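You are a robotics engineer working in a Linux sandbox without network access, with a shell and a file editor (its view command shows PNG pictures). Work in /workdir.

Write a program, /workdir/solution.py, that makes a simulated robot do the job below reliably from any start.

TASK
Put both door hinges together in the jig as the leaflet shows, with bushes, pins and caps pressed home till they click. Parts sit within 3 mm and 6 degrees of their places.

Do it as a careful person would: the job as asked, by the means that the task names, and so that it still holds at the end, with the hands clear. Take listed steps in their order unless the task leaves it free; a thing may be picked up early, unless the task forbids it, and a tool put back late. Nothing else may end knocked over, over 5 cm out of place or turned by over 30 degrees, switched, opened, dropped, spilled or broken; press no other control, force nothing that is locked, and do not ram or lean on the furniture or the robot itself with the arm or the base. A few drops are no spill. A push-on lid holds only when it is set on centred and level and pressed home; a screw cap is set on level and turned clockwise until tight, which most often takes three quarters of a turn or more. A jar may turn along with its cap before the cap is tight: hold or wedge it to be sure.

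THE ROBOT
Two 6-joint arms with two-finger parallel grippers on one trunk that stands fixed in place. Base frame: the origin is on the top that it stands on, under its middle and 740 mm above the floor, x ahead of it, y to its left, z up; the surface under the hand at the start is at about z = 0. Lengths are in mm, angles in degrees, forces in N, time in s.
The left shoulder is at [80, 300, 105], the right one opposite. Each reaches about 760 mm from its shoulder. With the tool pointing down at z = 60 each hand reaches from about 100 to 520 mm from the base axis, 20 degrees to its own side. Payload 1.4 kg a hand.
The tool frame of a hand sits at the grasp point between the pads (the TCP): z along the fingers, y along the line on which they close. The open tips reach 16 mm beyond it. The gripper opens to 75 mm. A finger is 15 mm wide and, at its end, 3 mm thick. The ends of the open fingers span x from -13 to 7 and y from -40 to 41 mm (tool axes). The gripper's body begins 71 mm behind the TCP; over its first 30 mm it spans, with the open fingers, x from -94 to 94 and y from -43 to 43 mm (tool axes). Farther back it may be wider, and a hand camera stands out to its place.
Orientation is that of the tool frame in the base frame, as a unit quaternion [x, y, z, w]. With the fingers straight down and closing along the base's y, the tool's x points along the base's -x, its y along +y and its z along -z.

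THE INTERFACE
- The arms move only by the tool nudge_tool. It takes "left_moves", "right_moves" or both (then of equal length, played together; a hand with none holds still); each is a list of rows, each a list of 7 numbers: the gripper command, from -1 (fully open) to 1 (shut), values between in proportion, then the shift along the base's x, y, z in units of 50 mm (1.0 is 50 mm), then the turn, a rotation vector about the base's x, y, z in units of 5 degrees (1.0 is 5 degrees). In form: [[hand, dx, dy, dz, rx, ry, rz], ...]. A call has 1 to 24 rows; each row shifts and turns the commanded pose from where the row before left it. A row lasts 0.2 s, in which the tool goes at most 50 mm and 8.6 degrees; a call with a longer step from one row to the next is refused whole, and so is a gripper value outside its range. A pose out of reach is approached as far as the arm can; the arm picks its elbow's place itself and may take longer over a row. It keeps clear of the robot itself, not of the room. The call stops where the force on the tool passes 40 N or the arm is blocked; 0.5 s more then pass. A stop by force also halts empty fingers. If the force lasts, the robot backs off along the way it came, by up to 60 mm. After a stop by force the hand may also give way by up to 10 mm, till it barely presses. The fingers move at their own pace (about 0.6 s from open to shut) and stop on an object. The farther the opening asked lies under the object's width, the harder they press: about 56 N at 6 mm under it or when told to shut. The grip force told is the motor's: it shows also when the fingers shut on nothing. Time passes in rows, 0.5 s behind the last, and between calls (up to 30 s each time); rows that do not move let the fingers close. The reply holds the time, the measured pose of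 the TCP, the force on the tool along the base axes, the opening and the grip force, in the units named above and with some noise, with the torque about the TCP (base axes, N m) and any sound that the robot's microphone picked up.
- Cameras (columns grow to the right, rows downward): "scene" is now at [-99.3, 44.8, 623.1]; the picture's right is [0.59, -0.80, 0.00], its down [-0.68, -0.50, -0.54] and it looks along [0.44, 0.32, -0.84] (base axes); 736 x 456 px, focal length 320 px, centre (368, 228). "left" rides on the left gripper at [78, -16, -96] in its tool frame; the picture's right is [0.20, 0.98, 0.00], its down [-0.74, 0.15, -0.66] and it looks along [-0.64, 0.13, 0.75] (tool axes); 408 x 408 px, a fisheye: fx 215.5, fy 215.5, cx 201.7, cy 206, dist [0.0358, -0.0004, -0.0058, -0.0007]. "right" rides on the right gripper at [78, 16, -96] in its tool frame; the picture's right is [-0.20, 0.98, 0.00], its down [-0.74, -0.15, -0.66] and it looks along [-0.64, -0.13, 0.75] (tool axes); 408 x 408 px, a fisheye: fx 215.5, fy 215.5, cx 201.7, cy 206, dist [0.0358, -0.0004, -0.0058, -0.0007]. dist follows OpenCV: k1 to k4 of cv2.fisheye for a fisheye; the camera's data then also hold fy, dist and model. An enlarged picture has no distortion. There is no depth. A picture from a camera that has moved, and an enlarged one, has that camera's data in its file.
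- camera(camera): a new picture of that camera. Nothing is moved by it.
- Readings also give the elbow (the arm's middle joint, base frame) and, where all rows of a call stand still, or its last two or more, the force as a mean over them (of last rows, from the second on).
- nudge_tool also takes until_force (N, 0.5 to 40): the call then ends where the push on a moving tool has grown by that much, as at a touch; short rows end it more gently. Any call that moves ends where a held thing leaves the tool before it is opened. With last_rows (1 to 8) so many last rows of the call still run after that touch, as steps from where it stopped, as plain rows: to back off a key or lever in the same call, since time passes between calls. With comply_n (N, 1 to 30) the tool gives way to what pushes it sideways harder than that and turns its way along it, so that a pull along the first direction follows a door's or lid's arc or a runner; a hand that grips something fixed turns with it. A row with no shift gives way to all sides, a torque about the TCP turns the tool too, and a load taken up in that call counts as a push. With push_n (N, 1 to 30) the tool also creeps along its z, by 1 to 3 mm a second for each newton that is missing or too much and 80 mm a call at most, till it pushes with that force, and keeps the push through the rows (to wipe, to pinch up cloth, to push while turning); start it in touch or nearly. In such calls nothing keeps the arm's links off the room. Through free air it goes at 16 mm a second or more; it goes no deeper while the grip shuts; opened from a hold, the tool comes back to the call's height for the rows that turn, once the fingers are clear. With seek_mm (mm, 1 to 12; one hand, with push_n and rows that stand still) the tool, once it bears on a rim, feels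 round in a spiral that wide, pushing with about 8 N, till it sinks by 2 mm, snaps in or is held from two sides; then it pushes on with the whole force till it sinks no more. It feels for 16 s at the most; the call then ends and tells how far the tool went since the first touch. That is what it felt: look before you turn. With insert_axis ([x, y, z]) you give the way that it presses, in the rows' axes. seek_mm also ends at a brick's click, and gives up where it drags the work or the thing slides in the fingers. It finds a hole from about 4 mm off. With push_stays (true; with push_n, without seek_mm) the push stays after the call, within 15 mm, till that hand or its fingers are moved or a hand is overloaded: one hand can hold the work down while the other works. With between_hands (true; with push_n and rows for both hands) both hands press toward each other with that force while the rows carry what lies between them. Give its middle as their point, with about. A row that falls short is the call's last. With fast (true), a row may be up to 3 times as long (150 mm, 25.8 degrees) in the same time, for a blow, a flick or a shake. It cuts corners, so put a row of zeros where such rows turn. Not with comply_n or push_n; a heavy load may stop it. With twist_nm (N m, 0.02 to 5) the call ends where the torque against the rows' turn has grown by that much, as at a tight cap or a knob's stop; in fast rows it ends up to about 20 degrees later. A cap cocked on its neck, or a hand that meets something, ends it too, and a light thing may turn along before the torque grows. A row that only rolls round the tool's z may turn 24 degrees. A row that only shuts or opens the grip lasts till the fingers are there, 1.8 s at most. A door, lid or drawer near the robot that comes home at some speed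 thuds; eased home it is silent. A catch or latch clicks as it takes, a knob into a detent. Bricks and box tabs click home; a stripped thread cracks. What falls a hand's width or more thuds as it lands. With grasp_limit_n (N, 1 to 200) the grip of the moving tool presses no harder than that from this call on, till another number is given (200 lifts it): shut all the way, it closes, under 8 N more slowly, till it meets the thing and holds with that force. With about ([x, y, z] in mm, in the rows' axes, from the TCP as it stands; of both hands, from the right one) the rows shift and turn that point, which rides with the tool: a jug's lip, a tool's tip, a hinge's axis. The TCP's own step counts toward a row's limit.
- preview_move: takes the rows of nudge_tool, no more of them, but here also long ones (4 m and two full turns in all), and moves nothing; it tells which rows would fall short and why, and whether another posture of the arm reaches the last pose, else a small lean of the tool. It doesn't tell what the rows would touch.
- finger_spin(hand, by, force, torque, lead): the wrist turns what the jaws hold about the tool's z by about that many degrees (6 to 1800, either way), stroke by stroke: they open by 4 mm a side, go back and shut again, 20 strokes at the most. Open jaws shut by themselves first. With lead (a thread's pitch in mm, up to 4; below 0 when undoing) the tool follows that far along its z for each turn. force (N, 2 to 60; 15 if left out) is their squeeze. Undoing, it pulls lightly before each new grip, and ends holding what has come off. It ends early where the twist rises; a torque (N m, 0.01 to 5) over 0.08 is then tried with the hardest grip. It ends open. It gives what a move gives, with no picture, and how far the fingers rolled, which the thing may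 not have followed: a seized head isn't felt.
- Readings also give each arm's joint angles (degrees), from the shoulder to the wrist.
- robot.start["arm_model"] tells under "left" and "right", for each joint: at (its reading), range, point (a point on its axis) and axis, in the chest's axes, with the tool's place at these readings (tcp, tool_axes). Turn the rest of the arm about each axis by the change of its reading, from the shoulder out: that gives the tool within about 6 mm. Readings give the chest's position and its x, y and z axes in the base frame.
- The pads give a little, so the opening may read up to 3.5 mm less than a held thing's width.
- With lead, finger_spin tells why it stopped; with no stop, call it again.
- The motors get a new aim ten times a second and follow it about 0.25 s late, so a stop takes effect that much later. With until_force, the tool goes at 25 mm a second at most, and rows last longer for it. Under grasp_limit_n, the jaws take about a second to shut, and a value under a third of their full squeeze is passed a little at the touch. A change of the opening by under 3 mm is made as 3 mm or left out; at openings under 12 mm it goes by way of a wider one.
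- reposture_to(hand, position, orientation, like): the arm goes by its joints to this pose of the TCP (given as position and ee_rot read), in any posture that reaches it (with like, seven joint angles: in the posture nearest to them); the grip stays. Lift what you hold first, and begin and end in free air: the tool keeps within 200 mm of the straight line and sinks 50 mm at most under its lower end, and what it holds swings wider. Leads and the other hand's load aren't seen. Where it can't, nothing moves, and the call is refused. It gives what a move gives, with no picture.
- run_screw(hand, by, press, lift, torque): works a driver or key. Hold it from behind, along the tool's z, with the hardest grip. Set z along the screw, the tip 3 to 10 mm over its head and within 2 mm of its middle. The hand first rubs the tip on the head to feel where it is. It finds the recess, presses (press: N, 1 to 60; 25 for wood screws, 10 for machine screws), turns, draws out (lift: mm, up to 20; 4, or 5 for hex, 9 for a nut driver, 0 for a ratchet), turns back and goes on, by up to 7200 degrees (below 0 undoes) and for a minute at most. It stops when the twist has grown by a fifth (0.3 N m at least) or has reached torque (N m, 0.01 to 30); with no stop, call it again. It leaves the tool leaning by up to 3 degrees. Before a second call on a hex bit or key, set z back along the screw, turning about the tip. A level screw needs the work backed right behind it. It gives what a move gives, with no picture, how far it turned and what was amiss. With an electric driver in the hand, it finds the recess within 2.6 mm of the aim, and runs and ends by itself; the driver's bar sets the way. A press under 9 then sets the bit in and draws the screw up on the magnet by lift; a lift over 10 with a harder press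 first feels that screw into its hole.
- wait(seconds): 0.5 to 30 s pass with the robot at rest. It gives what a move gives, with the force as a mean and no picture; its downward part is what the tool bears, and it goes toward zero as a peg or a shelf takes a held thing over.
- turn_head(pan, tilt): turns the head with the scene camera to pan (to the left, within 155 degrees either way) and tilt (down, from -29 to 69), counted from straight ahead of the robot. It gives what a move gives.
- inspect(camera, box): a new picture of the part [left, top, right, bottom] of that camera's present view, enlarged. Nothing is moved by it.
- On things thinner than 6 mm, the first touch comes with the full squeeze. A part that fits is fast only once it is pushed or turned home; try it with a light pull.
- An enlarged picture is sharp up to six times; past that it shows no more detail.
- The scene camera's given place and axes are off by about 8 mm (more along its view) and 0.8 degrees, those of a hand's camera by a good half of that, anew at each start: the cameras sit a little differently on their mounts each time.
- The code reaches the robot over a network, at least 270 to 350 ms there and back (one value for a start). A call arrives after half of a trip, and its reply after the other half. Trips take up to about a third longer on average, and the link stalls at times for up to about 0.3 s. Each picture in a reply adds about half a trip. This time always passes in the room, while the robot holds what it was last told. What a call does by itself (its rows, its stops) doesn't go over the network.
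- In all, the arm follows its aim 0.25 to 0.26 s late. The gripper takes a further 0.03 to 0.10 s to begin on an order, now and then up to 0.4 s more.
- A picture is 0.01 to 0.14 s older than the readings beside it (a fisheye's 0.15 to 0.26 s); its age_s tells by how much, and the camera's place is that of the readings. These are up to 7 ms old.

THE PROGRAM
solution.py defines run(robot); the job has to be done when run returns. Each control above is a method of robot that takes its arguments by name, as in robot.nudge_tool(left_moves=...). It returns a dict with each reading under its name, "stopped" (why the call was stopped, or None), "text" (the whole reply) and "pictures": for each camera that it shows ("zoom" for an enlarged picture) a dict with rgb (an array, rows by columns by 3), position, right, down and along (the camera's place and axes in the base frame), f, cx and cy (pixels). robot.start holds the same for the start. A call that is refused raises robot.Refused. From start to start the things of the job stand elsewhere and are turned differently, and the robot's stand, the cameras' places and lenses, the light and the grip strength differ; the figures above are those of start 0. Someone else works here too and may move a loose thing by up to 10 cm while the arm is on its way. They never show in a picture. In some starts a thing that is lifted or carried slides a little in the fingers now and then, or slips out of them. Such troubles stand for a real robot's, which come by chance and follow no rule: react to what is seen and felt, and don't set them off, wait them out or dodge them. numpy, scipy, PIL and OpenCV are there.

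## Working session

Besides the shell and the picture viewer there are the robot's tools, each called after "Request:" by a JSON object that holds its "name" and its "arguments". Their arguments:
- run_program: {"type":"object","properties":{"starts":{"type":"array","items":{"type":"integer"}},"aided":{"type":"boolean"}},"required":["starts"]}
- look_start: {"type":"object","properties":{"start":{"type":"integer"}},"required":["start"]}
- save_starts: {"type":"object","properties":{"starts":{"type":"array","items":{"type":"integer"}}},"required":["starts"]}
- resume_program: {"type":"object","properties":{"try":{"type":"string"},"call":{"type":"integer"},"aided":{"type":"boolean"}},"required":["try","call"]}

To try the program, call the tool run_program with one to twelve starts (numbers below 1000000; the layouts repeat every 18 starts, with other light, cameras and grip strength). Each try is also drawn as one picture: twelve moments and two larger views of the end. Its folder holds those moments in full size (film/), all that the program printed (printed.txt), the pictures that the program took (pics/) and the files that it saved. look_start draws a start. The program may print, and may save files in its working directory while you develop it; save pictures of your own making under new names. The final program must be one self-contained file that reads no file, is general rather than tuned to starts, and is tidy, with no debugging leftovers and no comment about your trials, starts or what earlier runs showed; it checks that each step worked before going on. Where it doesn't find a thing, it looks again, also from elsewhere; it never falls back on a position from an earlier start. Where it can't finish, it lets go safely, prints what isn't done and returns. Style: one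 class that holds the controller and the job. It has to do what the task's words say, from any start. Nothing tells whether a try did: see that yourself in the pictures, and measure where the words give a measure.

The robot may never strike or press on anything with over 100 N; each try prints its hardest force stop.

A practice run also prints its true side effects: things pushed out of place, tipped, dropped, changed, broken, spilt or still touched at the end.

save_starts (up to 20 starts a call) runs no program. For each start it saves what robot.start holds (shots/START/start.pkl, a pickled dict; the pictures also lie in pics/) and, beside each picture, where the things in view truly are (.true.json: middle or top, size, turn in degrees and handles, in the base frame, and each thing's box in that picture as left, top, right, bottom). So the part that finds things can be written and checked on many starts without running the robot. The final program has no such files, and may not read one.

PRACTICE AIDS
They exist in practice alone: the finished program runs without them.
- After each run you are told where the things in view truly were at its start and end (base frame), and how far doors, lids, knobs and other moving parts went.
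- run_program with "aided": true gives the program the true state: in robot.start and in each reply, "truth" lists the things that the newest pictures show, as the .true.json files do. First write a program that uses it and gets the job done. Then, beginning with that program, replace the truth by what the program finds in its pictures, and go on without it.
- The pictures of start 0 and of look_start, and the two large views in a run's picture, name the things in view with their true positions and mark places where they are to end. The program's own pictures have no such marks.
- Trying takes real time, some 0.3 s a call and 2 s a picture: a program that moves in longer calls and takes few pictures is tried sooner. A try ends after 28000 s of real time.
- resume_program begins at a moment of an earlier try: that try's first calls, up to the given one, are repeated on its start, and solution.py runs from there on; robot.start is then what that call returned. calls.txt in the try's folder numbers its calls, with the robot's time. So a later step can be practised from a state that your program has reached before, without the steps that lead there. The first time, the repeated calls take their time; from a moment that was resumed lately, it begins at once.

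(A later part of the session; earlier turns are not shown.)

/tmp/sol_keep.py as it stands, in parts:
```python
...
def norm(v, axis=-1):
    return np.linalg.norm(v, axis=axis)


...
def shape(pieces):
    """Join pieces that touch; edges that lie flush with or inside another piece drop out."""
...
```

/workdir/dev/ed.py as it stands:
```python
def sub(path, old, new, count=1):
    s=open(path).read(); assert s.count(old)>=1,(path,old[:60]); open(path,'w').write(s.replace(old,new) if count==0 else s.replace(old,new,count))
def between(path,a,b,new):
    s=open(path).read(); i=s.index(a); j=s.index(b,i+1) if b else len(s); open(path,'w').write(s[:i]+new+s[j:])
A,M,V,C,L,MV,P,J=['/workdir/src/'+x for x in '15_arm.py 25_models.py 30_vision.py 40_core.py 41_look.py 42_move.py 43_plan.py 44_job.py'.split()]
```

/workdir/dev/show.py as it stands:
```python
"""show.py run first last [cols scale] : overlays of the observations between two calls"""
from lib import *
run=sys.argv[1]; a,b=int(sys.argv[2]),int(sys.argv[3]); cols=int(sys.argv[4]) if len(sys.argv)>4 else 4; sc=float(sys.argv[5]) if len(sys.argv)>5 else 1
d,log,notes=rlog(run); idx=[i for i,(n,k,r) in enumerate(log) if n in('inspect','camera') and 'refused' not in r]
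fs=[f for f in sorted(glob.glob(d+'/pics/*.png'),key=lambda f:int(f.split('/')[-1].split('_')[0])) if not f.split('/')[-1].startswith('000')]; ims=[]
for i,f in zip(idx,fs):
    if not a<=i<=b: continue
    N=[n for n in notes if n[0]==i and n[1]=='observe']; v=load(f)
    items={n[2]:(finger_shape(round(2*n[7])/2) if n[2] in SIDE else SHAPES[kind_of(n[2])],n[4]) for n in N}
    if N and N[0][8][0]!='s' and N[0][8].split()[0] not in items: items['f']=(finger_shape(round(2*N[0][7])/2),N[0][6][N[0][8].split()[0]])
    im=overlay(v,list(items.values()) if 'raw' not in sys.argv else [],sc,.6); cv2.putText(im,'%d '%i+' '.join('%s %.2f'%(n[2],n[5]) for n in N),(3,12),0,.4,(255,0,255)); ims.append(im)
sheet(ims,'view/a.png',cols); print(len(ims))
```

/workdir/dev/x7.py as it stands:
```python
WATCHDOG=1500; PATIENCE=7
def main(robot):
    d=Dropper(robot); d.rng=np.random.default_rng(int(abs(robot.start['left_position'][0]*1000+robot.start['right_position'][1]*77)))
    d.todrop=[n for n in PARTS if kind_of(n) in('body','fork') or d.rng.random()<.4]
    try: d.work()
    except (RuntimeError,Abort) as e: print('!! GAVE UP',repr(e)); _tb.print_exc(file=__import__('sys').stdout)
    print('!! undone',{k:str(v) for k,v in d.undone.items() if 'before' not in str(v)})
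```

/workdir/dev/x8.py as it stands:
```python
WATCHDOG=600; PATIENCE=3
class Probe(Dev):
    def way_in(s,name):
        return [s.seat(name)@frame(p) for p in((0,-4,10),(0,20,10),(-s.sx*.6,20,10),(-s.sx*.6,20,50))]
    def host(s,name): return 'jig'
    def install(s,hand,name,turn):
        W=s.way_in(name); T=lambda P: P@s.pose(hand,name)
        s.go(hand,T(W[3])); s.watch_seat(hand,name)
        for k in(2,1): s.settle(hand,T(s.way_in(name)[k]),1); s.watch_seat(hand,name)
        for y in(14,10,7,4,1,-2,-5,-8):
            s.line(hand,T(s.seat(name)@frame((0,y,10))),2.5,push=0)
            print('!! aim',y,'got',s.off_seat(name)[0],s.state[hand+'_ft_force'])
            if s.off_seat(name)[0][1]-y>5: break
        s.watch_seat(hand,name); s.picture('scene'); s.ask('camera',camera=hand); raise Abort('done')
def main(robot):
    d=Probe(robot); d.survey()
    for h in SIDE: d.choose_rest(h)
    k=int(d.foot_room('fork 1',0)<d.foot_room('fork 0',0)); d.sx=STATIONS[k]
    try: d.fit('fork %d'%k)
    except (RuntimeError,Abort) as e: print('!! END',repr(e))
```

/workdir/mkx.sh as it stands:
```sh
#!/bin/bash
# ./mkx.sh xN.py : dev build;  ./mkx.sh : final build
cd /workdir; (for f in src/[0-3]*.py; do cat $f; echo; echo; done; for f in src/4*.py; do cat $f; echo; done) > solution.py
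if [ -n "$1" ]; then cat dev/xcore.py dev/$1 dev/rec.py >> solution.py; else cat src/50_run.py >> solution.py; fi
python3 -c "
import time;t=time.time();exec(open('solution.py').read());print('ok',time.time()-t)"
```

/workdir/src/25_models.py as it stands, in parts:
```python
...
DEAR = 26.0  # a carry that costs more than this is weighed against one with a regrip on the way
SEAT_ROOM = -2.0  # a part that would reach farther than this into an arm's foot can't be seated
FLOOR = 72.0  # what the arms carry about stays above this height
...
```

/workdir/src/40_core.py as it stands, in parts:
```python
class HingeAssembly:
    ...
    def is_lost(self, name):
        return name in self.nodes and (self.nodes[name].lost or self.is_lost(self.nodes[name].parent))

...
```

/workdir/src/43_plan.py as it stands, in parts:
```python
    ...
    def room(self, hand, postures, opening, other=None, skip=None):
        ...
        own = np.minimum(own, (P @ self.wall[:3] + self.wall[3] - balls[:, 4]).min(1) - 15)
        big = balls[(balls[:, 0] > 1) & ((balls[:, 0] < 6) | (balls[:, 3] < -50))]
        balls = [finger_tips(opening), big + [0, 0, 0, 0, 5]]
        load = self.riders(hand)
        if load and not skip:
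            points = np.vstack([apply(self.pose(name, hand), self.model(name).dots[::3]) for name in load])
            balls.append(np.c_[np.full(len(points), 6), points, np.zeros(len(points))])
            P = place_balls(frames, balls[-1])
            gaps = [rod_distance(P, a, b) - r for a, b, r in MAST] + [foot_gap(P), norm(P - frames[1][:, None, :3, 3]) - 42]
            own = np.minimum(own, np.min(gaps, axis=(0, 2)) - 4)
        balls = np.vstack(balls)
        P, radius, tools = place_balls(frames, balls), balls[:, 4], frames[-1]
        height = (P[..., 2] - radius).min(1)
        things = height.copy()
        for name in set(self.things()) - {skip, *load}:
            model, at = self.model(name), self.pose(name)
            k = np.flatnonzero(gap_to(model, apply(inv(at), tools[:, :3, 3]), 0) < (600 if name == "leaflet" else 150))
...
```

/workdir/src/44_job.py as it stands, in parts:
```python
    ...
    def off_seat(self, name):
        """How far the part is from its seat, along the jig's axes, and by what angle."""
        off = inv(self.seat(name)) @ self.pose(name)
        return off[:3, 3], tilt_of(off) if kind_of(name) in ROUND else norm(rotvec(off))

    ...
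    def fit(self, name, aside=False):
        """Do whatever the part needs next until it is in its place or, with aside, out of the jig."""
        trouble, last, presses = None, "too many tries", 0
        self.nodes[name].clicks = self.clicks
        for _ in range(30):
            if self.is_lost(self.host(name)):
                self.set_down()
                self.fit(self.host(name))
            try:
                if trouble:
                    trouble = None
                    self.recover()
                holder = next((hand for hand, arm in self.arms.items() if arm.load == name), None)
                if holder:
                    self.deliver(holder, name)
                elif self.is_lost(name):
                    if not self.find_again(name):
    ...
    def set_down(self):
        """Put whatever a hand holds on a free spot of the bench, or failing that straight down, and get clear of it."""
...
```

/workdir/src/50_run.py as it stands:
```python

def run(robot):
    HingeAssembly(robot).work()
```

Request:
{"name": "run_program", "arguments": {"starts": [44,48]}}

```text
start 44: the program ran to its end; ended at 80 s after 51 calls; force stops 0; side effects: dh door0 is still touched; picture: runs/035_start44/film.png
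truly, at the start (base frame, mm): body leaf middle [275.0, 7.0, 22.0], turned -96.0 degrees; forked door leaf middle [155.0, -16.0, 33.0], turned -91.0 degrees; stop roller middle [122.0, -463.0, 28.0], turned 77.0 degrees; body leaf middle [251.0, 95.0, 22.0], turned -77.0 degrees; forked door leaf middle [105.0, 102.0, 33.0], turned -110.0 degrees; stop roller middle [200.0, -481.0, 28.0], turned 77.0 degrees; hinge bush middle [111.0, -512.0, 36.0], turned 77.0 degrees; hinge pin middle [100.0, -560.0, 32.0], turned 77.0 degrees; roller cap middle [133.0, -414.0, 29.0], turned 77.0 degrees; hinge bush middle [189.0, -529.0, 36.0], turned 77.0 degrees; hinge pin middle [178.0, -578.0, 32.0], turned 77.0 degrees; roller cap middle [211.0, -432.0, 29.0], turned 77.0 degrees; leaflet middle [486.0, -148.0, 133.0], turned -83.0 degrees; hinge parts board middle [155.0, -496.0, 15.0], turned -103.0 degrees; work gloves middle [499.0, -662.0, 13.0], turned -98.0 degrees
truly, at the end (base frame, mm): body leaf middle [275.0, 7.0, 22.0], turned -96.0 degrees; forked door leaf middle [134.0, -259.0, 52.0], turned -90.0 degrees; stop roller middle [122.0, -463.0, 28.0], turned 77.0 degrees; body leaf middle [251.0, 95.0, 22.0], turned -77.0 degrees; forked door leaf middle [105.0, 102.0, 33.0], turned -110.0 degrees; stop roller middle [200.0, -481.0, 28.0], turned 77.0 degrees; hinge bush middle [111.0, -512.0, 36.0], turned 77.0 degrees; hinge pin middle [100.0, -560.0, 32.0], turned 77.0 degrees; roller cap middle [133.0, -414.0, 29.0], turned 77.0 degrees; hinge bush middle [189.0, -529.0, 36.0], turned 77.0 degrees; hinge pin middle [178.0, -578.0, 32.0], turned 77.0 degrees; roller cap middle [211.0, -432.0, 29.0], turned 77.0 degrees; hinge parts board middle [155.0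, -496.0, 15.0], turned -103.0 degrees; leaflet middle [486.0, -148.0, 133.0], turned -83.0 degrees
!! aim 14 got [-0.82 16.25 10.3 ] [3.1, -0.4, -1.7]
!! aim 10 got [-0.33 13.12  8.95] [4.0, 0.8, -1.0]
!! aim 7 got [-0.37 12.37  8.59] [2.5, 0.3, -2.2]
!! END Abort('done')
real 75 s, cpu 15 s, 52 calls

start 48: the program ran to its end; ended at 208 s after 149 calls; force stops 0; side effects: dh door0 is still touched; picture: runs/035_start48/film.png
truly, at the start (base frame, mm): body leaf middle [265.0, 413.0, 22.0], turned -80.0 degrees; forked door leaf middle [-21.0, 438.0, 33.0], turned -117.0 degrees; stop roller middle [194.0, -65.0, 28.0], turned 95.0 degrees; body leaf middle [230.0, 509.0, 22.0], turned -87.0 degrees; forked door leaf middle [137.0, 430.0, 33.0], turned -70.0 degrees; stop roller middle [274.0, -58.0, 28.0], turned 95.0 degrees; hinge bush middle [199.0, -115.0, 36.0], turned 95.0 degrees; hinge pin middle [203.0, -165.0, 32.0], turned 95.0 degrees; roller cap middle [189.0, -15.0, 29.0], turned 95.0 degrees; hinge bush middle [278.0, -107.0, 36.0], turned 95.0 degrees; hinge pin middle [283.0, -157.0, 32.0], turned 95.0 degrees; roller cap middle [269.0, -8.0, 29.0], turned 95.0 degrees; work gloves middle [499.0, -262.0, 13.0], turned -98.0 degrees; leaflet middle [477.0, 322.0, 133.0], turned -97.0 degrees; hinge parts board middle [236.0, -86.0, 15.0], turned -85.0 degrees; pencil middle [530.0, -700.0, 4.0], turned -76.0 degrees
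truly, at the end (base frame, mm): body leaf middle [265.0, 413.0, 22.0], turned -80.0 degrees; forked door leaf middle [134.0, 259.0, 53.0], turned -90.0 degrees; body leaf middle [230.0, 509.0, 22.0], turned -87.0 degrees; forked door leaf middle [137.0, 430.0, 33.0], turned -70.0 degrees; stop roller middle [274.0, -58.0, 28.0], turned 95.0 degrees; roller cap middle [189.0, -15.0, 29.0], turned 95.0 degrees; roller cap middle [269.0, -8.0, 29.0], turned 95.0 degrees; leaflet middle [477.0, 322.0, 133.0], turned -97.0 degrees; hinge parts board middle [236.0, -86.0, 15.0], turned -85.0 degrees; pencil middle [530.0, -700.0, 4.0], turned -76.0 degrees
!! aim 14 got [-0.06 15.61  9.58] [3.4, 0.4, -0.6]
!! aim 10 got [ 0.48 14.16  9.36] [1.9, -0.4, -1.4]
!! aim 7 got [ 0.96 13.01  9.14] [1.3, 0.7, -1.0]
!! END Abort('done')
real 197 s, cpu 45 s, 150 calls
```

```bash
cd /workdir; ls runs/035_start44/film | tail -4; ls runs/035_start44/pics | tail -6; python3 - <<'EOF'
import cv2,glob,numpy as np
fs=sorted(glob.glob('runs/035_start44/film/*.png'))[-2:]
ims=[cv2.imread(f) for f in fs]; print([i.shape for i in ims])
z=sorted(glob.glob('runs/035_start44/pics/*.png'),key=lambda f:int(f.split('/')[-1].split('_')[0]))[-3:]
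ims=[cv2.resize(i,None,fx=420/i.shape[0],fy=420/i.shape[0]) for i in [cv2.imread(f) for f in z]]
cv2.imwrite('view/a.png',np.hstack(ims))
EOF
```

```text
08_62s.png
09_67s.png
10_78s.png
11_80s.png
062_zoom.json
062_zoom.png
063_zoom.json
063_zoom.png
064_right.json
064_right.png
[(400, 640, 3), (400, 640, 3)]
```

View /workdir/view/a.png

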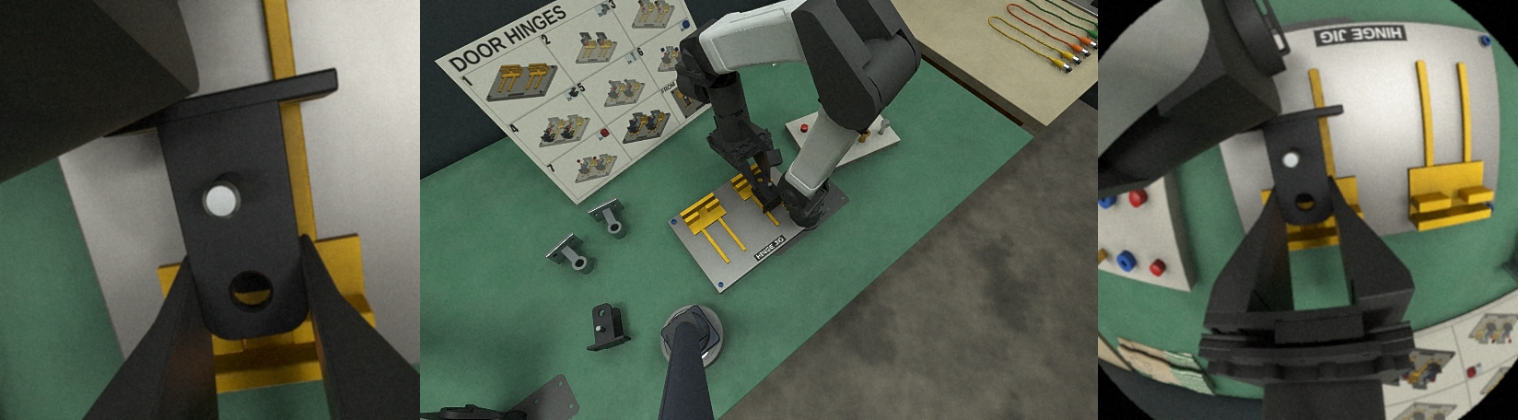

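```bash
cd /workdir; sed -i 's/((0,-4,10),(0,20,10),(-s.sx\*.6,20,10),(-s.sx\*.6,20,50))/((-s.sx*.9,-8,2),(-s.sx*.9,18,2.5),(-s.sx*.9,18,15),(-s.sx*.9,18,50))/; s/frame((0,y,10))/frame((-s.sx*.9,y,2.5))/; s/off_seat(name)\[0\]\[1\]-y>5/off_seat(name)[0][1]-y>9/' dev/x8.py; ./mkx.sh x8.py;  sed -i 's/\[foot_gap(P), norm(P - frames\[1\]\[:, None, :3, 3\]) - 42/[foot_gap(P) + 25, norm(P - frames[1][:, None, :3, 3]) - 32/' solution.py
```

```text
ok 0.7866809368133545
```

Request:
{"name": "run_program", "arguments": {"starts": [44]}}

```text
start 44: the program ran to its end; ended at 81 s after 53 calls; force stops 0; side effects: dh door0 is still touched; picture: runs/036_start44/film.png
truly, at the start (base frame, mm): body leaf middle [275.0, 7.0, 22.0], turned -96.0 degrees; forked door leaf middle [155.0, -16.0, 33.0], turned -91.0 degrees; stop roller middle [122.0, -463.0, 28.0], turned 77.0 degrees; body leaf middle [251.0, 95.0, 22.0], turned -77.0 degrees; forked door leaf middle [105.0, 102.0, 33.0], turned -110.0 degrees; stop roller middle [200.0, -481.0, 28.0], turned 77.0 degrees; hinge bush middle [111.0, -512.0, 36.0], turned 77.0 degrees; hinge pin middle [100.0, -560.0, 32.0], turned 77.0 degrees; roller cap middle [133.0, -414.0, 29.0], turned 77.0 degrees; hinge bush middle [189.0, -529.0, 36.0], turned 77.0 degrees; hinge pin middle [178.0, -578.0, 32.0], turned 77.0 degrees; roller cap middle [211.0, -432.0, 29.0], turned 77.0 degrees; leaflet middle [486.0, -148.0, 133.0], turned -83.0 degrees; hinge parts board middle [155.0, -496.0, 15.0], turned -103.0 degrees; work gloves middle [499.0, -662.0, 13.0], turned -98.0 degrees
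truly, at the end (base frame, mm): body leaf middle [275.0, 7.0, 22.0], turned -96.0 degrees; forked door leaf middle [133.0, -205.0, 48.0], turned -89.0 degrees; body leaf middle [251.0, 95.0, 22.0], turned -77.0 degrees; forked door leaf middle [105.0, 102.0, 33.0], turned -110.0 degrees; stop roller middle [200.0, -481.0, 28.0], turned 77.0 degrees; hinge bush middle [189.0, -529.0, 36.0], turned 77.0 degrees; hinge pin middle [178.0, -578.0, 32.0], turned 77.0 degrees; roller cap middle [211.0, -432.0, 29.0], turned 77.0 degrees; hinge parts board middle [155.0, -496.0, 15.0], turned -103.0 degrees; leaflet middle [486.0, -148.0, 133.0], turned -83.0 degrees
!! aim 14 got [-54.93  14.69   3.51] [2.1, -0.1, -2.1]
!! aim 10 got [-54.69  12.09   2.99] [3.0, 0.2, -0.9]
!! aim 7 got [-55.48  12.07   3.62] [3.1, -0.2, -0.5]
!! aim 4 got [-55.69  11.79   3.9 ] [6.8, -0.1, 0.7]
!! aim 1 got [-56.2   11.89   4.1 ] [3.9, -3.0, -0.8]
!! END Abort('done')
real 66 s, cpu 15 s, 54 calls
```

```bash
cd /workdir; cat > /tmp/e4.py <<'EOF'
exec(open('dev/ed.py').read())
sub(M,"SEAT_ROOM = -2.0","SEAT_ROOM = -6.0")
sub(J,'''            if self.is_lost(self.host(name)):
                self.set_down()
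                self.fit(self.host(name))
''','''            if host != "jig" and (self.is_lost(host) or norm(self.off_seat(host)[0]) > 10):
                self.set_down()
                self.fit(host)
''')
sub(J,'''        trouble, last, presses = None, "too many tries", 0
''','''        trouble, last, presses, host = None, "too many tries", 0, self.host(name)
''')
EOF
python3 /tmp/e4.py; ./mkx.sh x7.py
```

```text
ok 0.8360562324523926
```

Request:
{"name": "run_program", "arguments": {"starts": [36,37,38,40,41,43]}}

```text
start 36: the program ran to its end; ended at 940 s after 328 calls; force stops 0; side effects: none; picture: runs/037_start36/film.png
truly, at the start (base frame, mm): body leaf middle [82.0, 121.0, 22.0], turned 122.0 degrees; forked door leaf middle [346.0, 115.0, 33.0], turned 62.0 degrees; stop roller middle [347.0, 545.0, 28.0], turned -89.0 degrees; body leaf middle [136.0, -45.0, 22.0], turned 84.0 degrees; forked door leaf middle [344.0, -7.0, 33.0], turned 61.0 degrees; stop roller middle [267.0, 543.0, 28.0], turned -89.0 degrees; hinge bush middle [346.0, 595.0, 36.0], turned -89.0 degrees; hinge pin middle [345.0, 645.0, 32.0], turned -89.0 degrees; roller cap middle [349.0, 495.0, 29.0], turned -89.0 degrees; hinge bush middle [266.0, 593.0, 36.0], turned -89.0 degrees; hinge pin middle [265.0, 643.0, 32.0], turned -89.0 degrees; roller cap middle [269.0, 493.0, 29.0], turned -89.0 degrees; hinge parts board middle [307.0, 569.0, 15.0], turned 91.0 degrees
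truly, at the end (base frame, mm): forked door leaf middle [346.0, 115.0, 33.0], turned 62.0 degrees; stop roller middle [347.0, 545.0, 28.0], turned -89.0 degrees; forked door leaf middle [344.0, -7.0, 33.0], turned 61.0 degrees; stop roller middle [267.0, 543.0, 28.0], turned -89.0 degrees; hinge bush middle [346.0, 595.0, 36.0], turned -89.0 degrees; hinge pin middle [345.0, 645.0, 32.0], turned -89.0 degrees; roller cap middle [349.0, 495.0, 29.0], turned -89.0 degrees; hinge bush middle [266.0, 593.0, 36.0], turned -89.0 degrees; hinge pin middle [265.0, 643.0, 32.0], turned -89.0 degrees; roller cap middle [269.0, 493.0, 29.0], turned -89.0 degrees; hinge parts board middle [307.0, 569.0, 15.0], turned 91.0 degrees
 reply = getattr(self.robot, control)(**arguments)
  File "solution.py", line 1969, in call
    r = f(**k)
           ~~~~~~~~~~~~^^
    nap()
    ~~~^^
       ~~~~~~~~~~~~~^^^^^^^^^^^^^^^^^^^^
  File "solution.py", line 1979, in bark
    def bark(*a): raise KeyboardInterrupt('watchdog')
                  ^^^^^^^^^^^^^^^^^^^^^^^^^^^^^^^^^^^
KeyboardInterrupt: watchdog

!! Traceback (most recent call last):
real 1500 s, cpu 606 s, 328 calls

start 37: the program ran to its end; ended at 1001 s after 520 calls; force stops 0; side effects: none; picture: runs/037_start37/film.png
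truly, at the start (base frame, mm): body leaf middle [286.0, 191.0, 22.0], turned -93.0 degrees; forked door leaf middle [26.0, 162.0, 33.0], turned -68.0 degrees; stop roller middle [210.0, -361.0, 28.0], turned 120.0 degrees; body leaf middle [289.0, 295.0, 22.0], turned -125.0 degrees; forked door leaf middle [152.0, 156.0, 33.0], turned -55.0 degrees; stop roller middle [279.0, -320.0, 28.0], turned 120.0 degrees; hinge bush middle [235.0, -404.0, 36.0], turned 120.0 degrees; hinge pin middle [260.0, -447.0, 32.0], turned 120.0 degrees; roller cap middle [185.0, -317.0, 29.0], turned 120.0 degrees; hinge bush middle [304.0, -364.0, 36.0], turned 120.0 degrees; hinge pin middle [329.0, -407.0, 32.0], turned 120.0 degrees; roller cap middle [254.0, -277.0, 29.0], turned 120.0 degrees; hinge parts board middle [257.0, -362.0, 15.0], turned -60.0 degrees; leaflet middle [510.0, -56.0, 133.0], turned -95.0 degrees; work gloves middle [549.0, -512.0, 13.0], turned -98.0 degrees
truly, at the end (base frame, mm): body leaf middle [210.0, -110.0, 40.0], turned -90.0 degrees; forked door leaf middle [26.0, 162.0, 33.0], turned -68.0 degrees; body leaf middle [365.0, 233.0, 22.0], turned -119.0 degrees; forked door leaf middle [152.0, 156.0, 33.0], turned -55.0 degrees; scrap tray middle [220.0, 980.0, 15.0], turned -93.0 degrees
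el, prior, prior, spread, others, (6, 4, 2))
  File "solution.py", line 665, in refine
    line = outline(view, model, pose, others)
  File "solution.py", line 604, in outline
    i = i[~crossed(other.solids, P, inv(at)[:3, 3] - P, 0.8)]
           ~~~~~~~^^^^^^^^^^^^^^^^^^^^^^^^^^^^^^^^^^^^^^^^^^
  File "solution.py", line 319, in crossed
    t = -a / np.where(np.abs(b) < 1e-9, 1e-9, b)
                      ~~~~~~^^^
  File "solution.py", line 1979, in bark
    def bark(*a): raise KeyboardInterrupt('watchdog')
                  ^^^^^^^^^^^^^^^^^^^^^^^^^^^^^^^^^^^
KeyboardInterrupt: watchdog

!! Traceback (most recent call last):
real 1500 s, cpu 505 s, 521 calls

start 38: the program ran to its end; ended at 1115 s after 524 calls; force stops 0; side effects: dh door0 on the floor; picture: runs/037_start38/film.png
truly, at the start (base frame, mm): body leaf middle [148.0, 76.0, 22.0], turned 85.0 degrees; forked door leaf middle [396.0, 112.0, 33.0], turned 108.0 degrees; stop roller middle [164.0, 547.0, 28.0], turned -125.0 degrees; body leaf middle [170.0, -59.0, 22.0], turned 73.0 degrees; forked door leaf middle [348.0, 30.0, 33.0], turned 90.0 degrees; stop roller middle [98.0, 593.0, 28.0], turned -125.0 degrees; hinge bush middle [193.0, 588.0, 36.0], turned -125.0 degrees; hinge pin middle [221.0, 629.0, 32.0], turned -125.0 degrees; roller cap middle [135.0, 506.0, 29.0], turned -125.0 degrees; hinge bush middle [127.0, 634.0, 36.0], turned -125.0 degrees; hinge pin middle [156.0, 675.0, 32.0], turned -125.0 degrees; roller cap middle [70.0, 552.0, 29.0], turned -125.0 degrees; hinge parts board middle [145.0, 591.0, 15.0], turned 55.0 degrees
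truly, at the end (base frame, mm): body leaf middle [190.0, 240.0, 40.0], turned 90.0 degrees; forked door leaf middle [1867.0, -634.0, -719.0], turned 104.0 degrees; stop roller middle [164.0, 547.0, 28.0], turned -125.0 degrees; body leaf middle [191.0, 359.0, 40.0], turned 89.0 degrees; forked door leaf middle [350.0, 30.0, 33.0], turned 90.0 degrees; stop roller middle [98.0, 593.0, 28.0], turned -125.0 degrees; hinge bush middle [210.0, 359.0, 36.0], turned -125.0 degrees; roller cap middle [135.0, 506.0, 29.0], turned -125.0 degrees; leaflet middle [-133.0, 357.0, 133.0], turned 82.0 degrees; hinge parts board middle [145.0, 591.0, 15.0], turned 55.0 degrees
ne 320, in crossed
    hit |= np.where(b < -1e-9, t, 0).max(1).clip(0) < np.where(b < -1e-9, 1, t).min(1).clip(None, 1)
                                                      ~~~~~~~~~~~~~~~~~~~~~~~~~~~~~^^^
    return umr_minimum(a, axis, None, out, keepdims, initial, where)
  File "solution.py", line 1979, in bark
    def bark(*a): raise KeyboardInterrupt('watchdog')
                  ^^^^^^^^^^^^^^^^^^^^^^^^^^^^^^^^^^^
KeyboardInterrupt: watchdog

!! Traceback (most recent call last):
real 1500 s, cpu 490 s, 525 calls

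start 40: the program ran to its end; ended at 1042 s after 707 calls; force stops 0; side effects: none; picture: runs/037_start40/film.png
truly, at the start (base frame, mm): body leaf middle [302.0, -5.0, 22.0], turned -63.0 degrees; forked door leaf middle [104.0, 77.0, 33.0], turned -81.0 degrees; stop roller middle [147.0, -484.0, 28.0], turned 121.0 degrees; body leaf middle [299.0, 133.0, 22.0], turned -130.0 degrees; forked door leaf middle [147.0, 194.0, 33.0], turned -63.0 degrees; stop roller middle [216.0, -443.0, 28.0], turned 121.0 degrees; hinge bush middle [173.0, -527.0, 36.0], turned 121.0 degrees; hinge pin middle [199.0, -570.0, 32.0], turned 121.0 degrees; roller cap middle [122.0, -441.0, 29.0], turned 121.0 degrees; hinge bush middle [242.0, -486.0, 36.0], turned 121.0 degrees; hinge pin middle [267.0, -529.0, 32.0], turned 121.0 degrees; roller cap middle [190.0, -400.0, 29.0], turned 121.0 degrees; leaflet middle [532.0, -132.0, 133.0], turned -99.0 degrees; hinge parts board middle [194.0, -485.0, 15.0], turned -59.0 degrees; work gloves middle [549.0, -612.0, 13.0], turned -98.0 degrees
truly, at the end (base frame, mm): body leaf middle [210.0, -210.0, 40.0], turned -90.0 degrees; forked door leaf middle [104.0, 77.0, 33.0], turned -81.0 degrees; body leaf middle [210.0, -90.0, 40.0], turned -90.0 degrees; forked door leaf middle [172.0, -210.0, 45.0], turned -91.0 degrees; stop roller middle [162.0, -210.0, 62.0], turned -161.0 degrees; hinge pin middle [190.0, -210.0, 40.0], turned -159.0 degrees; scrap tray middle [220.0, 880.0, 15.0], turned -93.0 degrees
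!! undone {'bush 0': "it can't be found", 'cap 1': "it can't be found"}
real 1207 s, cpu 260 s, 708 calls

start 41: the program ran to its end; ended at 1315 s after 773 calls; force stops 0; side effects: dh cap1 is still touched; picture: runs/037_start41/film.png
truly, at the start (base frame, mm): body leaf middle [185.0, 85.0, 22.0], turned 106.0 degrees; forked door leaf middle [381.0, 83.0, 33.0], turned 100.0 degrees; stop roller middle [167.0, 550.0, 28.0], turned -93.0 degrees; body leaf middle [155.0, -18.0, 22.0], turned 95.0 degrees; forked door leaf middle [328.0, -17.0, 33.0], turned 96.0 degrees; stop roller middle [87.0, 554.0, 28.0], turned -93.0 degrees; hinge bush middle [169.0, 600.0, 36.0], turned -93.0 degrees; hinge pin middle [171.0, 650.0, 32.0], turned -93.0 degrees; roller cap middle [164.0, 500.0, 29.0], turned -93.0 degrees; hinge bush middle [89.0, 604.0, 36.0], turned -93.0 degrees; hinge pin middle [91.0, 654.0, 32.0], turned -93.0 degrees; roller cap middle [84.0, 504.0, 29.0], turned -93.0 degrees; hinge parts board middle [128.0, 577.0, 15.0], turned 87.0 degrees
truly, at the end (base frame, mm): forked door leaf middle [228.0, 360.0, 45.0], turned 90.0 degrees; stop roller middle [165.0, 548.0, 28.0], turned -92.0 degrees; forked door leaf middle [228.0, 240.0, 45.0], turned 90.0 degrees; stop roller middle [238.0, 240.0, 62.0], turned -41.0 degrees; hinge pin middle [210.0, 240.0, 40.0], turned -173.0 degrees; roller cap middle [236.0, 241.0, 87.0], turned 36.0 degrees; hinge parts board middle [128.0, 577.0, 15.0], turned 87.0 degrees; leaflet middle [-139.0, 298.0, 133.0], turned 95.0 degrees
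 reply = getattr(self.robot, control)(**arguments)
  File "solution.py", line 1969, in call
    r = f(**k)
           ~~~~~~~~~~~~^^
    nap()
    ~~~^^
       ~~~~~~~~~~~~~^^^^^^^^^^^^^^^^^^^^
  File "solution.py", line 1979, in bark
    def bark(*a): raise KeyboardInterrupt('watchdog')
                  ^^^^^^^^^^^^^^^^^^^^^^^^^^^^^^^^^^^
KeyboardInterrupt: watchdog

!! Traceback (most recent call last):
real 1500 s, cpu 356 s, 773 calls

start 43: the program ran to its end; ended at 1080 s after 574 calls; force stops 0; side effects: dh door1 on the floor; picture: runs/037_start43/film.png
truly, at the start (base frame, mm): body leaf middle [139.0, 60.0, 22.0], turned 77.0 degrees; forked door leaf middle [315.0, 62.0, 33.0], turned 58.0 degrees; stop roller middle [186.0, 610.0, 28.0], turned -57.0 degrees; body leaf middle [196.0, -79.0, 22.0], turned 55.0 degrees; forked door leaf middle [297.0, -38.0, 33.0], turned 73.0 degrees; stop roller middle [119.0, 566.0, 28.0], turned -57.0 degrees; hinge bush middle [159.0, 652.0, 36.0], turned -57.0 degrees; hinge pin middle [132.0, 694.0, 32.0], turned -57.0 degrees; roller cap middle [213.0, 567.0, 29.0], turned -57.0 degrees; hinge bush middle [92.0, 608.0, 36.0], turned -57.0 degrees; hinge pin middle [65.0, 651.0, 32.0], turned -57.0 degrees; roller cap middle [146.0, 524.0, 29.0], turned -57.0 degrees; hinge parts board middle [139.0, 609.0, 15.0], turned 123.0 degrees
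truly, at the end (base frame, mm): body leaf middle [191.0, 240.0, 40.0], turned 90.0 degrees; forked door leaf middle [315.0, 62.0, 33.0], turned 58.0 degrees; stop roller middle [186.0, 610.0, 28.0], turned -57.0 degrees; body leaf middle [190.0, 360.0, 40.0], turned 90.0 degrees; stop roller middle [119.0, 566.0, 28.0], turned -57.0 degrees; hinge pin middle [132.0, 694.0, 32.0], turned -57.0 degrees; roller cap middle [213.0, 567.0, 29.0], turned -57.0 degrees; hinge pin middle [65.0, 651.0, 32.0], turned -57.0 degrees; roller cap middle [146.0, 524.0, 29.0], turned -57.0 degrees; scrap tray middle [180.0, -730.0, 15.0], turned 87.0 degrees
 reply = getattr(self.robot, control)(**arguments)
  File "solution.py", line 1969, in call
    r = f(**k)
           ~~~~~~~~~~~~^^
    nap()
    ~~~^^
       ~~~~~~~~~~~~~^^^^^^^^^^^^^^^^^^^^
  File "solution.py", line 1979, in bark
    def bark(*a): raise KeyboardInterrupt('watchdog')
                  ^^^^^^^^^^^^^^^^^^^^^^^^^^^^^^^^^^^
KeyboardInterrupt: watchdog

!! Traceback (most recent call last):
real 1500 s, cpu 462 s, 574 calls
```

```bash
cd /workdir; for s in 36 37 38 40 41 43; do echo "== $s"; grep -E "DROPPED|!!|DONE|FAILED|pick|seek" runs/037_start$s/log.txt | grep -v Traceback | awk '{k=$2" "$3" "$4; if($2=="seek"){n++; if(k==last) next} else if(n){printf "(x%d) ",n; n=0}; last=k; if($2=="pick") printf "%s pick %s%s %s %.0f; ",$1,$3,$4,substr($5,1,1),$6; else if($2=="DONE") printf "%s DONE %s%s\n",$1,$3,$4; else if($2=="seek") printf "%s seek ",$1; else if($2=="DROPPED"){$3="";$4="";printf "%s; ",$0} else {$3="";$4="";printf "%s; ",substr($0,1,52)}}' | sed 's/  */ /g' | cut -c1-900; echo; done
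```

```text
== 36
#9 pick body0 l 11; #22 pick body0 l 13; #35 DROPPED [149.69 193.4 107.04]; #36 !! the body 0 slipped out; #39 seek (x1) #40 pick body0 l 15; #49 !! the body 0 slipped out; #52 seek (x1) #53 pick body0 l 14; #76 DONE body0
#76 pick body1 l 25; #93 pick body1 l 11; #106 DROPPED [277.03 366.24 112.48]; #107 !! the body 1 slipped out; #110 seek 

== 37
#9 pick body0 l 10; #26 pick body0 l 10; #29 !! the body 0 isn't where it was; #32 seek (x26) #233 FAILED it can't be found; #234 pick body1 l 10; #247 DROPPED [306.47 77.37 119.52]; #248 !! the body 1 slipped out; #251 seek (x1) #252 pick body1 l 10; #301 DONE body1
#301 FAILED a step before it isn't done; #302 pick bush1 r 6; #323 pick bush1 r 6; #336 DROPPED [ 280.07 -304.41 89.66]; #337 !! the bush 1 slipped out; #340 seek (x25) if self.seek(view, {}):; File "solution.py", in seek; 

== 38
#13 pick body0 l 10; #26 pick body0 l 11; #37 DROPPED [188.76 150.8 107.71]; #38 !! the body 0 slipped out; #41 seek (x1) #42 pick body0 l 10; #64 DONE body0
#64 pick body1 l 24; #81 pick body1 l 11; #97 DROPPED [281.78 359.34 110.11]; #98 !! the body 1 slipped out; #101 seek (x1) #106 pick body1 l 11; #137 DONE body1
#137 pick bush0 l 6; #150 DROPPED [276.36 468.79 103.6 ]; #151 !! the bush 0 slipped out; #154 seek (x1) #155 pick bush0 l 1964; #174 pick bush0 l 1964; #198 pick bush0 l 1962; #217 pick bush0 l 1967; #237 pick bush0 l 1967; #258 pick bush0 l 1961; #280 pick bush0 r 1964; #288 pick bush0 l 1963; #297 !! the bush 0 isn't where it was; #300 seek (x1) #301 pick bush0 l 1961; #319 pick bush0 l 1963; #339 pick bush0 l 1965; #356 pick bush0 l 1965; #376 pick bush0 l 1961; #395 pick bush0 l 1961; #413 FAILED the bush 0 isn't where it was; #414 pick bush1 l 6; #450 DONE bush1
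#450 FAILED a step before it isn't done; #451 pick fork1 l 6; #464 DROPPED [258.97 357.91 98.23]; #465 !! the fork 1 slipped out; #468 seek (x8) if self.seek(view, {}):; File "solution.py", in seek; 

== 40
#11 pick body0 l 9; #28 pick body0 l 9; #44 DROPPED [215.88 -75.52 108.02]; #45 !! the body 0 slipped out; #48 seek (x1) #54 pick body0 r 10; #73 pick body0 r 10; #96 DONE body0
#96 pick body1 r 9; #110 DROPPED [ 224.5 -204.12 91.87]; #111 !! the body 1 slipped out; #114 seek (x2) #131 pick body1 r 9; #157 DONE body1
#157 pick bush0 r 5; #170 DROPPED [ 266.33 -450.07 86.76]; #171 !! the bush 0 slipped out; #174 seek (x27) #374 FAILED it can't be found; #375 pick bush1 r 6; #409 DONE bush1
#409 FAILED a step before it isn't done; #410 pick fork1 l 26; #432 pick fork1 r 9; #452 DROPPED [ 134.7 -189.73 108.21]; #453 !! the fork 1 slipped out; #456 seek (x1) #457 pick fork1 r 16; #482 DONE fork1
#482 FAILED a step before it isn't done; #483 pick pin1 r 5; #519 DONE pin1
#519 FAILED a step before it isn't done; #520 pick roller1 r 8; #541 DONE roller1
#541 FAILED a step before it isn't done; #542 pick cap1 r 9; #553 DROPPED [ 213.9 -354.08 85.03]; #554 !! the cap 1 slipped out; #557 seek (x29) #703 FAILED it can't be found; !! undone "it can't be found", 'cap 1': "it can't ; 

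== 41
#11 pick body0 l 10; #24 pick body0 l 10; #37 DROPPED [215.15 190.1 106.36]; #38 !! the body 0 slipped out; #41 seek (x1) #42 pick body0 l 10; #64 DONE body0
#64 pick body1 l 24; #82 pick body1 l 10; #93 DROPPED [314.74 367.81 108.82]; #94 !! the body 1 slipped out; #97 seek (x1) #103 pick body1 l 10; #132 DONE body1
#132 pick bush0 l 6; #146 DROPPED [340.97 434.65 97.22]; #147 !! the bush 0 slipped out; #150 seek (x1) #151 pick bush0 l 36; #168 !! 0 0; #171 !! 0 0; #191 DONE bush0
#191 pick bush1 l 6; #209 DROPPED [202.66 478.34 94.87]; #210 !! the bush 1 slipped out; #213 seek (x1) #218 pick bush1 l 34; #256 DONE bush1
#256 pick fork0 l 6; #270 DROPPED [326.68 132.42 127.33]; #271 !! the fork 0 slipped out; #274 seek (x5) #308 pick fork0 r 43; #314 pick fork0 r 40; #334 pick fork0 l 5; #362 DONE fork0
#362 pick fork1 l 6; #376 DROPPED [315.52 328.33 115.02]; #377 !! the fork 1 slipped out; #380 seek (x1) #385 pick fork1 l 5; #411 DONE fork1
#411 pick pin0 l 5; #426 DROPPED [209.43 567.14 112.56]; #427 !! the pin 0 slipped out; #430 seek (x2) #450 pick pin0 l 5; #491 DONE pin0
#491 pick pin1 l 5; #527 DONE pin1
#527 pick roller0 l 7; #542 DROPPED [258.35 287.51 94.9 ]; #543 !! the roller 0 slipped out; #546 seek (x1) #551 pick roller0 l 7; #576 DONE roller0
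#576 pick roller1 l 7; #588 DROPPED [220.65 477.53 91.68]; #589 !! the roller 1 slipped out; #592 seek (x28) #708 FAILED it can't be found; #709 pick cap0 l 8; #723 DROPPED [204.94 434.69 95.73]; #724 !! the cap 0 slipped out; #727 seek (x1) #728 pick cap0 l 13; 

== 43
#12 pick body0 l 14; #27 pick body0 l 11; #43 DROPPED [225.78 203.81 110.92]; #44 !! the body 0 slipped out; #47 seek (x1) #52 pick body0 l 10; #78 DONE body0
#78 pick body1 l 20; #94 DROPPED [325.92 289.79 127.79]; #95 !! the body 1 slipped out; #98 seek (x1) #104 pick body1 l 47; #111 !! the left hand met something; #112 pick body1 l 46; #132 pick body1 l 11; #164 DONE body1
#164 pick bush0 l 6; #177 DROPPED [222.13 254.9 88.4 ]; #178 !! the bush 0 slipped out; #181 seek (x2) #193 pick bush0 l 1972; #194 !! the left arm would meet the robot; #195 pick bush0 l 1973; #198 !! no room to take the bush 0 that way; #199 pick bush0 r 1963; #203 pick bush0 r 1966; #206 !! the bush 0 isn't where it was; #209 seek (x29) #399 FAILED it can't be found; #400 pick bush1 l 7; #435 DONE bush1
#435 FAILED a step before it isn't done; #436 pick fork1 l 7; #450 DROPPED [382.12 99.23 126.44]; #451 !! the fork 1 slipped out; #454 seek (x18) if self.seek(view, {}):; File "solution.py", in seek; 
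```

```bash
cd /workdir; awk '/^#26 pick/,/^#70 /' runs/037_start37/log.txt | cut -c1-130 | head -34; python3 dev/show.py 037_start37 28 50 6 0.42
```

```text
#26 pick body 0 left 9.723512142834977 16.0 [ 15.69 -15.69  89.  ]
   #29 see body 0    found 0.24 n 277 holes 0.20 surprise 43.5 [  5.69  33.18   1.82   0.89   0.05 -10.66]
   #29 see body 0    found 0.27 n 272 holes 0.21 surprise 43.6 [  5.25  37.74   5.03   9.16   0.33 -11.63]
#29 !! body 0 the body 0 isn't where it was
#32 seek body 0
   #33 see body 0    found 0.75 n 287 holes 0.66 surprise -1.0 [361.98 245.65  -2.52]
   #37 see body 0    found 0.63 n 330 holes 0.43 surprise -1.0 [360.62 247.38  -1.36]
   #38 see body 0    found 0.12 n  36 holes 0.18 surprise -1.0 [499.58 633.16  18.22]
   #39 see body 0    found 0.25 n 235 holes 0.05 surprise -1.0 [629.96 431.72  24.49]
   #40 see body 0    found 0.47 n 203 holes 0.05 surprise -1.0 [583.57 204.51  38.79]
   #41 see body 0    found 0.28 n 209 holes 0.05 surprise -1.0 [631.74 312.85  21.98]
#43 seek body 0
   #44 see body 0    found 0.73 n 330 holes 0.63 surprise -1.0 [360.82 254.15  -7.67]
   #48 see body 0    found 0.63 n 331 holes 0.45 surprise -1.0 [360.6  247.52  -1.67]
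   #49 see body 0    found 0.29 n  27 holes 0.16 surprise -1.0 [512.15 663.3   12.04]
   #50 see body 0    found 0.25 n 234 holes 0.05 surprise -1.0 [633.11 448.7   26.37]
   #51 see body 0    found 0.48 n 194 holes 0.05 surprise -1.0 [605.89 199.71  31.44]
   #52 see body 0    found 0.47 n 196 holes 0.05 surprise -1.0 [634.22 336.21  21.54]
#54 seek body 0
   #55 see body 0    found 0.71 n 301 holes 0.80 surprise -1.0 [365.13 249.39  -5.89]
   #59 see body 0    found 0.63 n 330 holes 0.39 surprise -1.0 [360.82 247.53  -1.46]
   #60 see body 0    found 0.40 n  12 holes 0.33 surprise -1.0 [522.72 662.85  32.12]
   #61 see body 0    found 0.24 n 235 holes 0.05 surprise -1.0 [644.01 457.15  19.4 ]
   #62 see body 0    found 0.49 n 199 holes 0.05 surprise -1.0 [599.26 203.31  31.99]
   #63 see body 0    found 0.26 n 229 holes 0.05 surprise -1.0 [625.95 315.26  23.15]
#65 seek body 0
   #66 see body 0    found 0.39 n 198 holes 0.24 surprise -1.0 [451.32 167.41  60.09]
   #67 see body 0    found 0.34 n 251 holes 0.40 surprise -1.0 [119.64 -53.56  10.89]
   #68 see body 0    found 0.34 n 271 holes 0.17 surprise -1.0 [412.13  29.97  65.75]
   #69 see body 0    found 0.29 n 169 holes 0.06 surprise -1.0 [395.73 -80.36   7.5 ]
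   #70 see body 0    found 0.41 n 235 holes 0.29 surprise -1.0 [218.78  85.63  51.63]
#73 seek body 0
   #74 see body 0    found 0.70 n 329 holes 0.62 surprise -1.0 [361.44 248.87  -0.96]
   #78 see body 0    found 0.62 n 330 holes 0.46 surprise -1.0 [360.45 247.33  -1.42]
15
```

View /workdir/view/a.png

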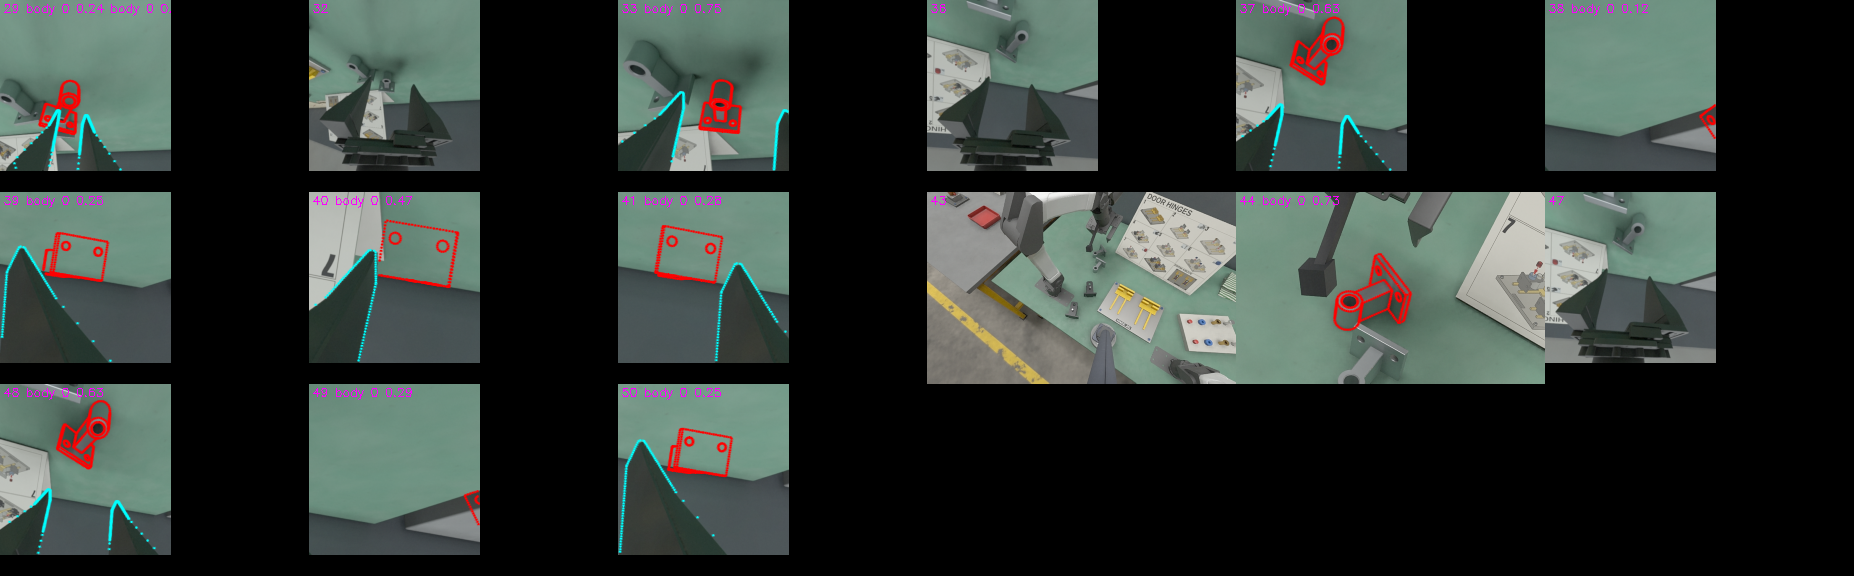

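```bash
cd /workdir; awk '/^#110 seek/,0' runs/037_start36/log.txt | grep "see body" | awk '$6>0.5' | cut -c1-110 | head -14; python3 - <<'EOF'
import cv2,glob,numpy as np
ims=[]
for s in (36,37,40,41,43,38):
    f=sorted(glob.glob(f'runs/037_start{s}/film/*.png'))[-1]; im=cv2.imread(f); cv2.putText(im,str(s),(5,20),0,.7,(255,0,255),2); ims.append(im)
cv2.imwrite('view/a.png',np.vstack([np.hstack(ims[i:i+2]) for i in(0,2,4)]))
EOF
```

```text
   #111 see body 1    found 0.68 n 295 holes 0.61 surprise -1.0 [373.83 297.2   -4.41]
   #115 see body 1    found 0.66 n 296 holes 0.36 surprise -1.0 [376.13 297.04  -2.19]
   #116 see body 1    found 0.51 n 134 holes 0.38 surprise -1.0 [347.32 485.48  25.43]
   #122 see body 1    found 0.73 n 279 holes 0.86 surprise -1.0 [388.49 299.78 -17.07]
   #126 see body 1    found 0.69 n 266 holes 0.32 surprise -1.0 [375.85 296.41  -1.84]
   #132 see body 1    found 0.77 n 269 holes 0.83 surprise -1.0 [391.74 308.27 -11.04]
   #136 see body 1    found 0.64 n 293 holes 0.27 surprise -1.0 [375.69 296.56  -2.52]
   #137 see body 1    found 0.51 n 105 holes 0.32 surprise -1.0 [334.01 469.49  43.04]
   #149 see body 1    found 0.61 n 243 holes 0.29 surprise -1.0 [275.46 286.37  46.51]
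   #151 see body 1    found 0.52 n 247 holes 0.21 surprise -1.0 [215.92 470.56  16.23]
   #159 see body 1    found 0.72 n 300 holes 0.52 surprise -1.0 [380.17 299.01   1.31]
   #170 see body 1    found 0.51 n 172 holes 0.14 surprise -1.0 [251.25 496.39  58.28]
   #171 see body 1    found 0.64 n  55 holes 0.39 surprise -1.0 [435.55 515.56  24.63]
   #173 see body 1    found 0.57 n 192 holes 0.35 surprise -1.0 [154.45 318.66  73.25]
```

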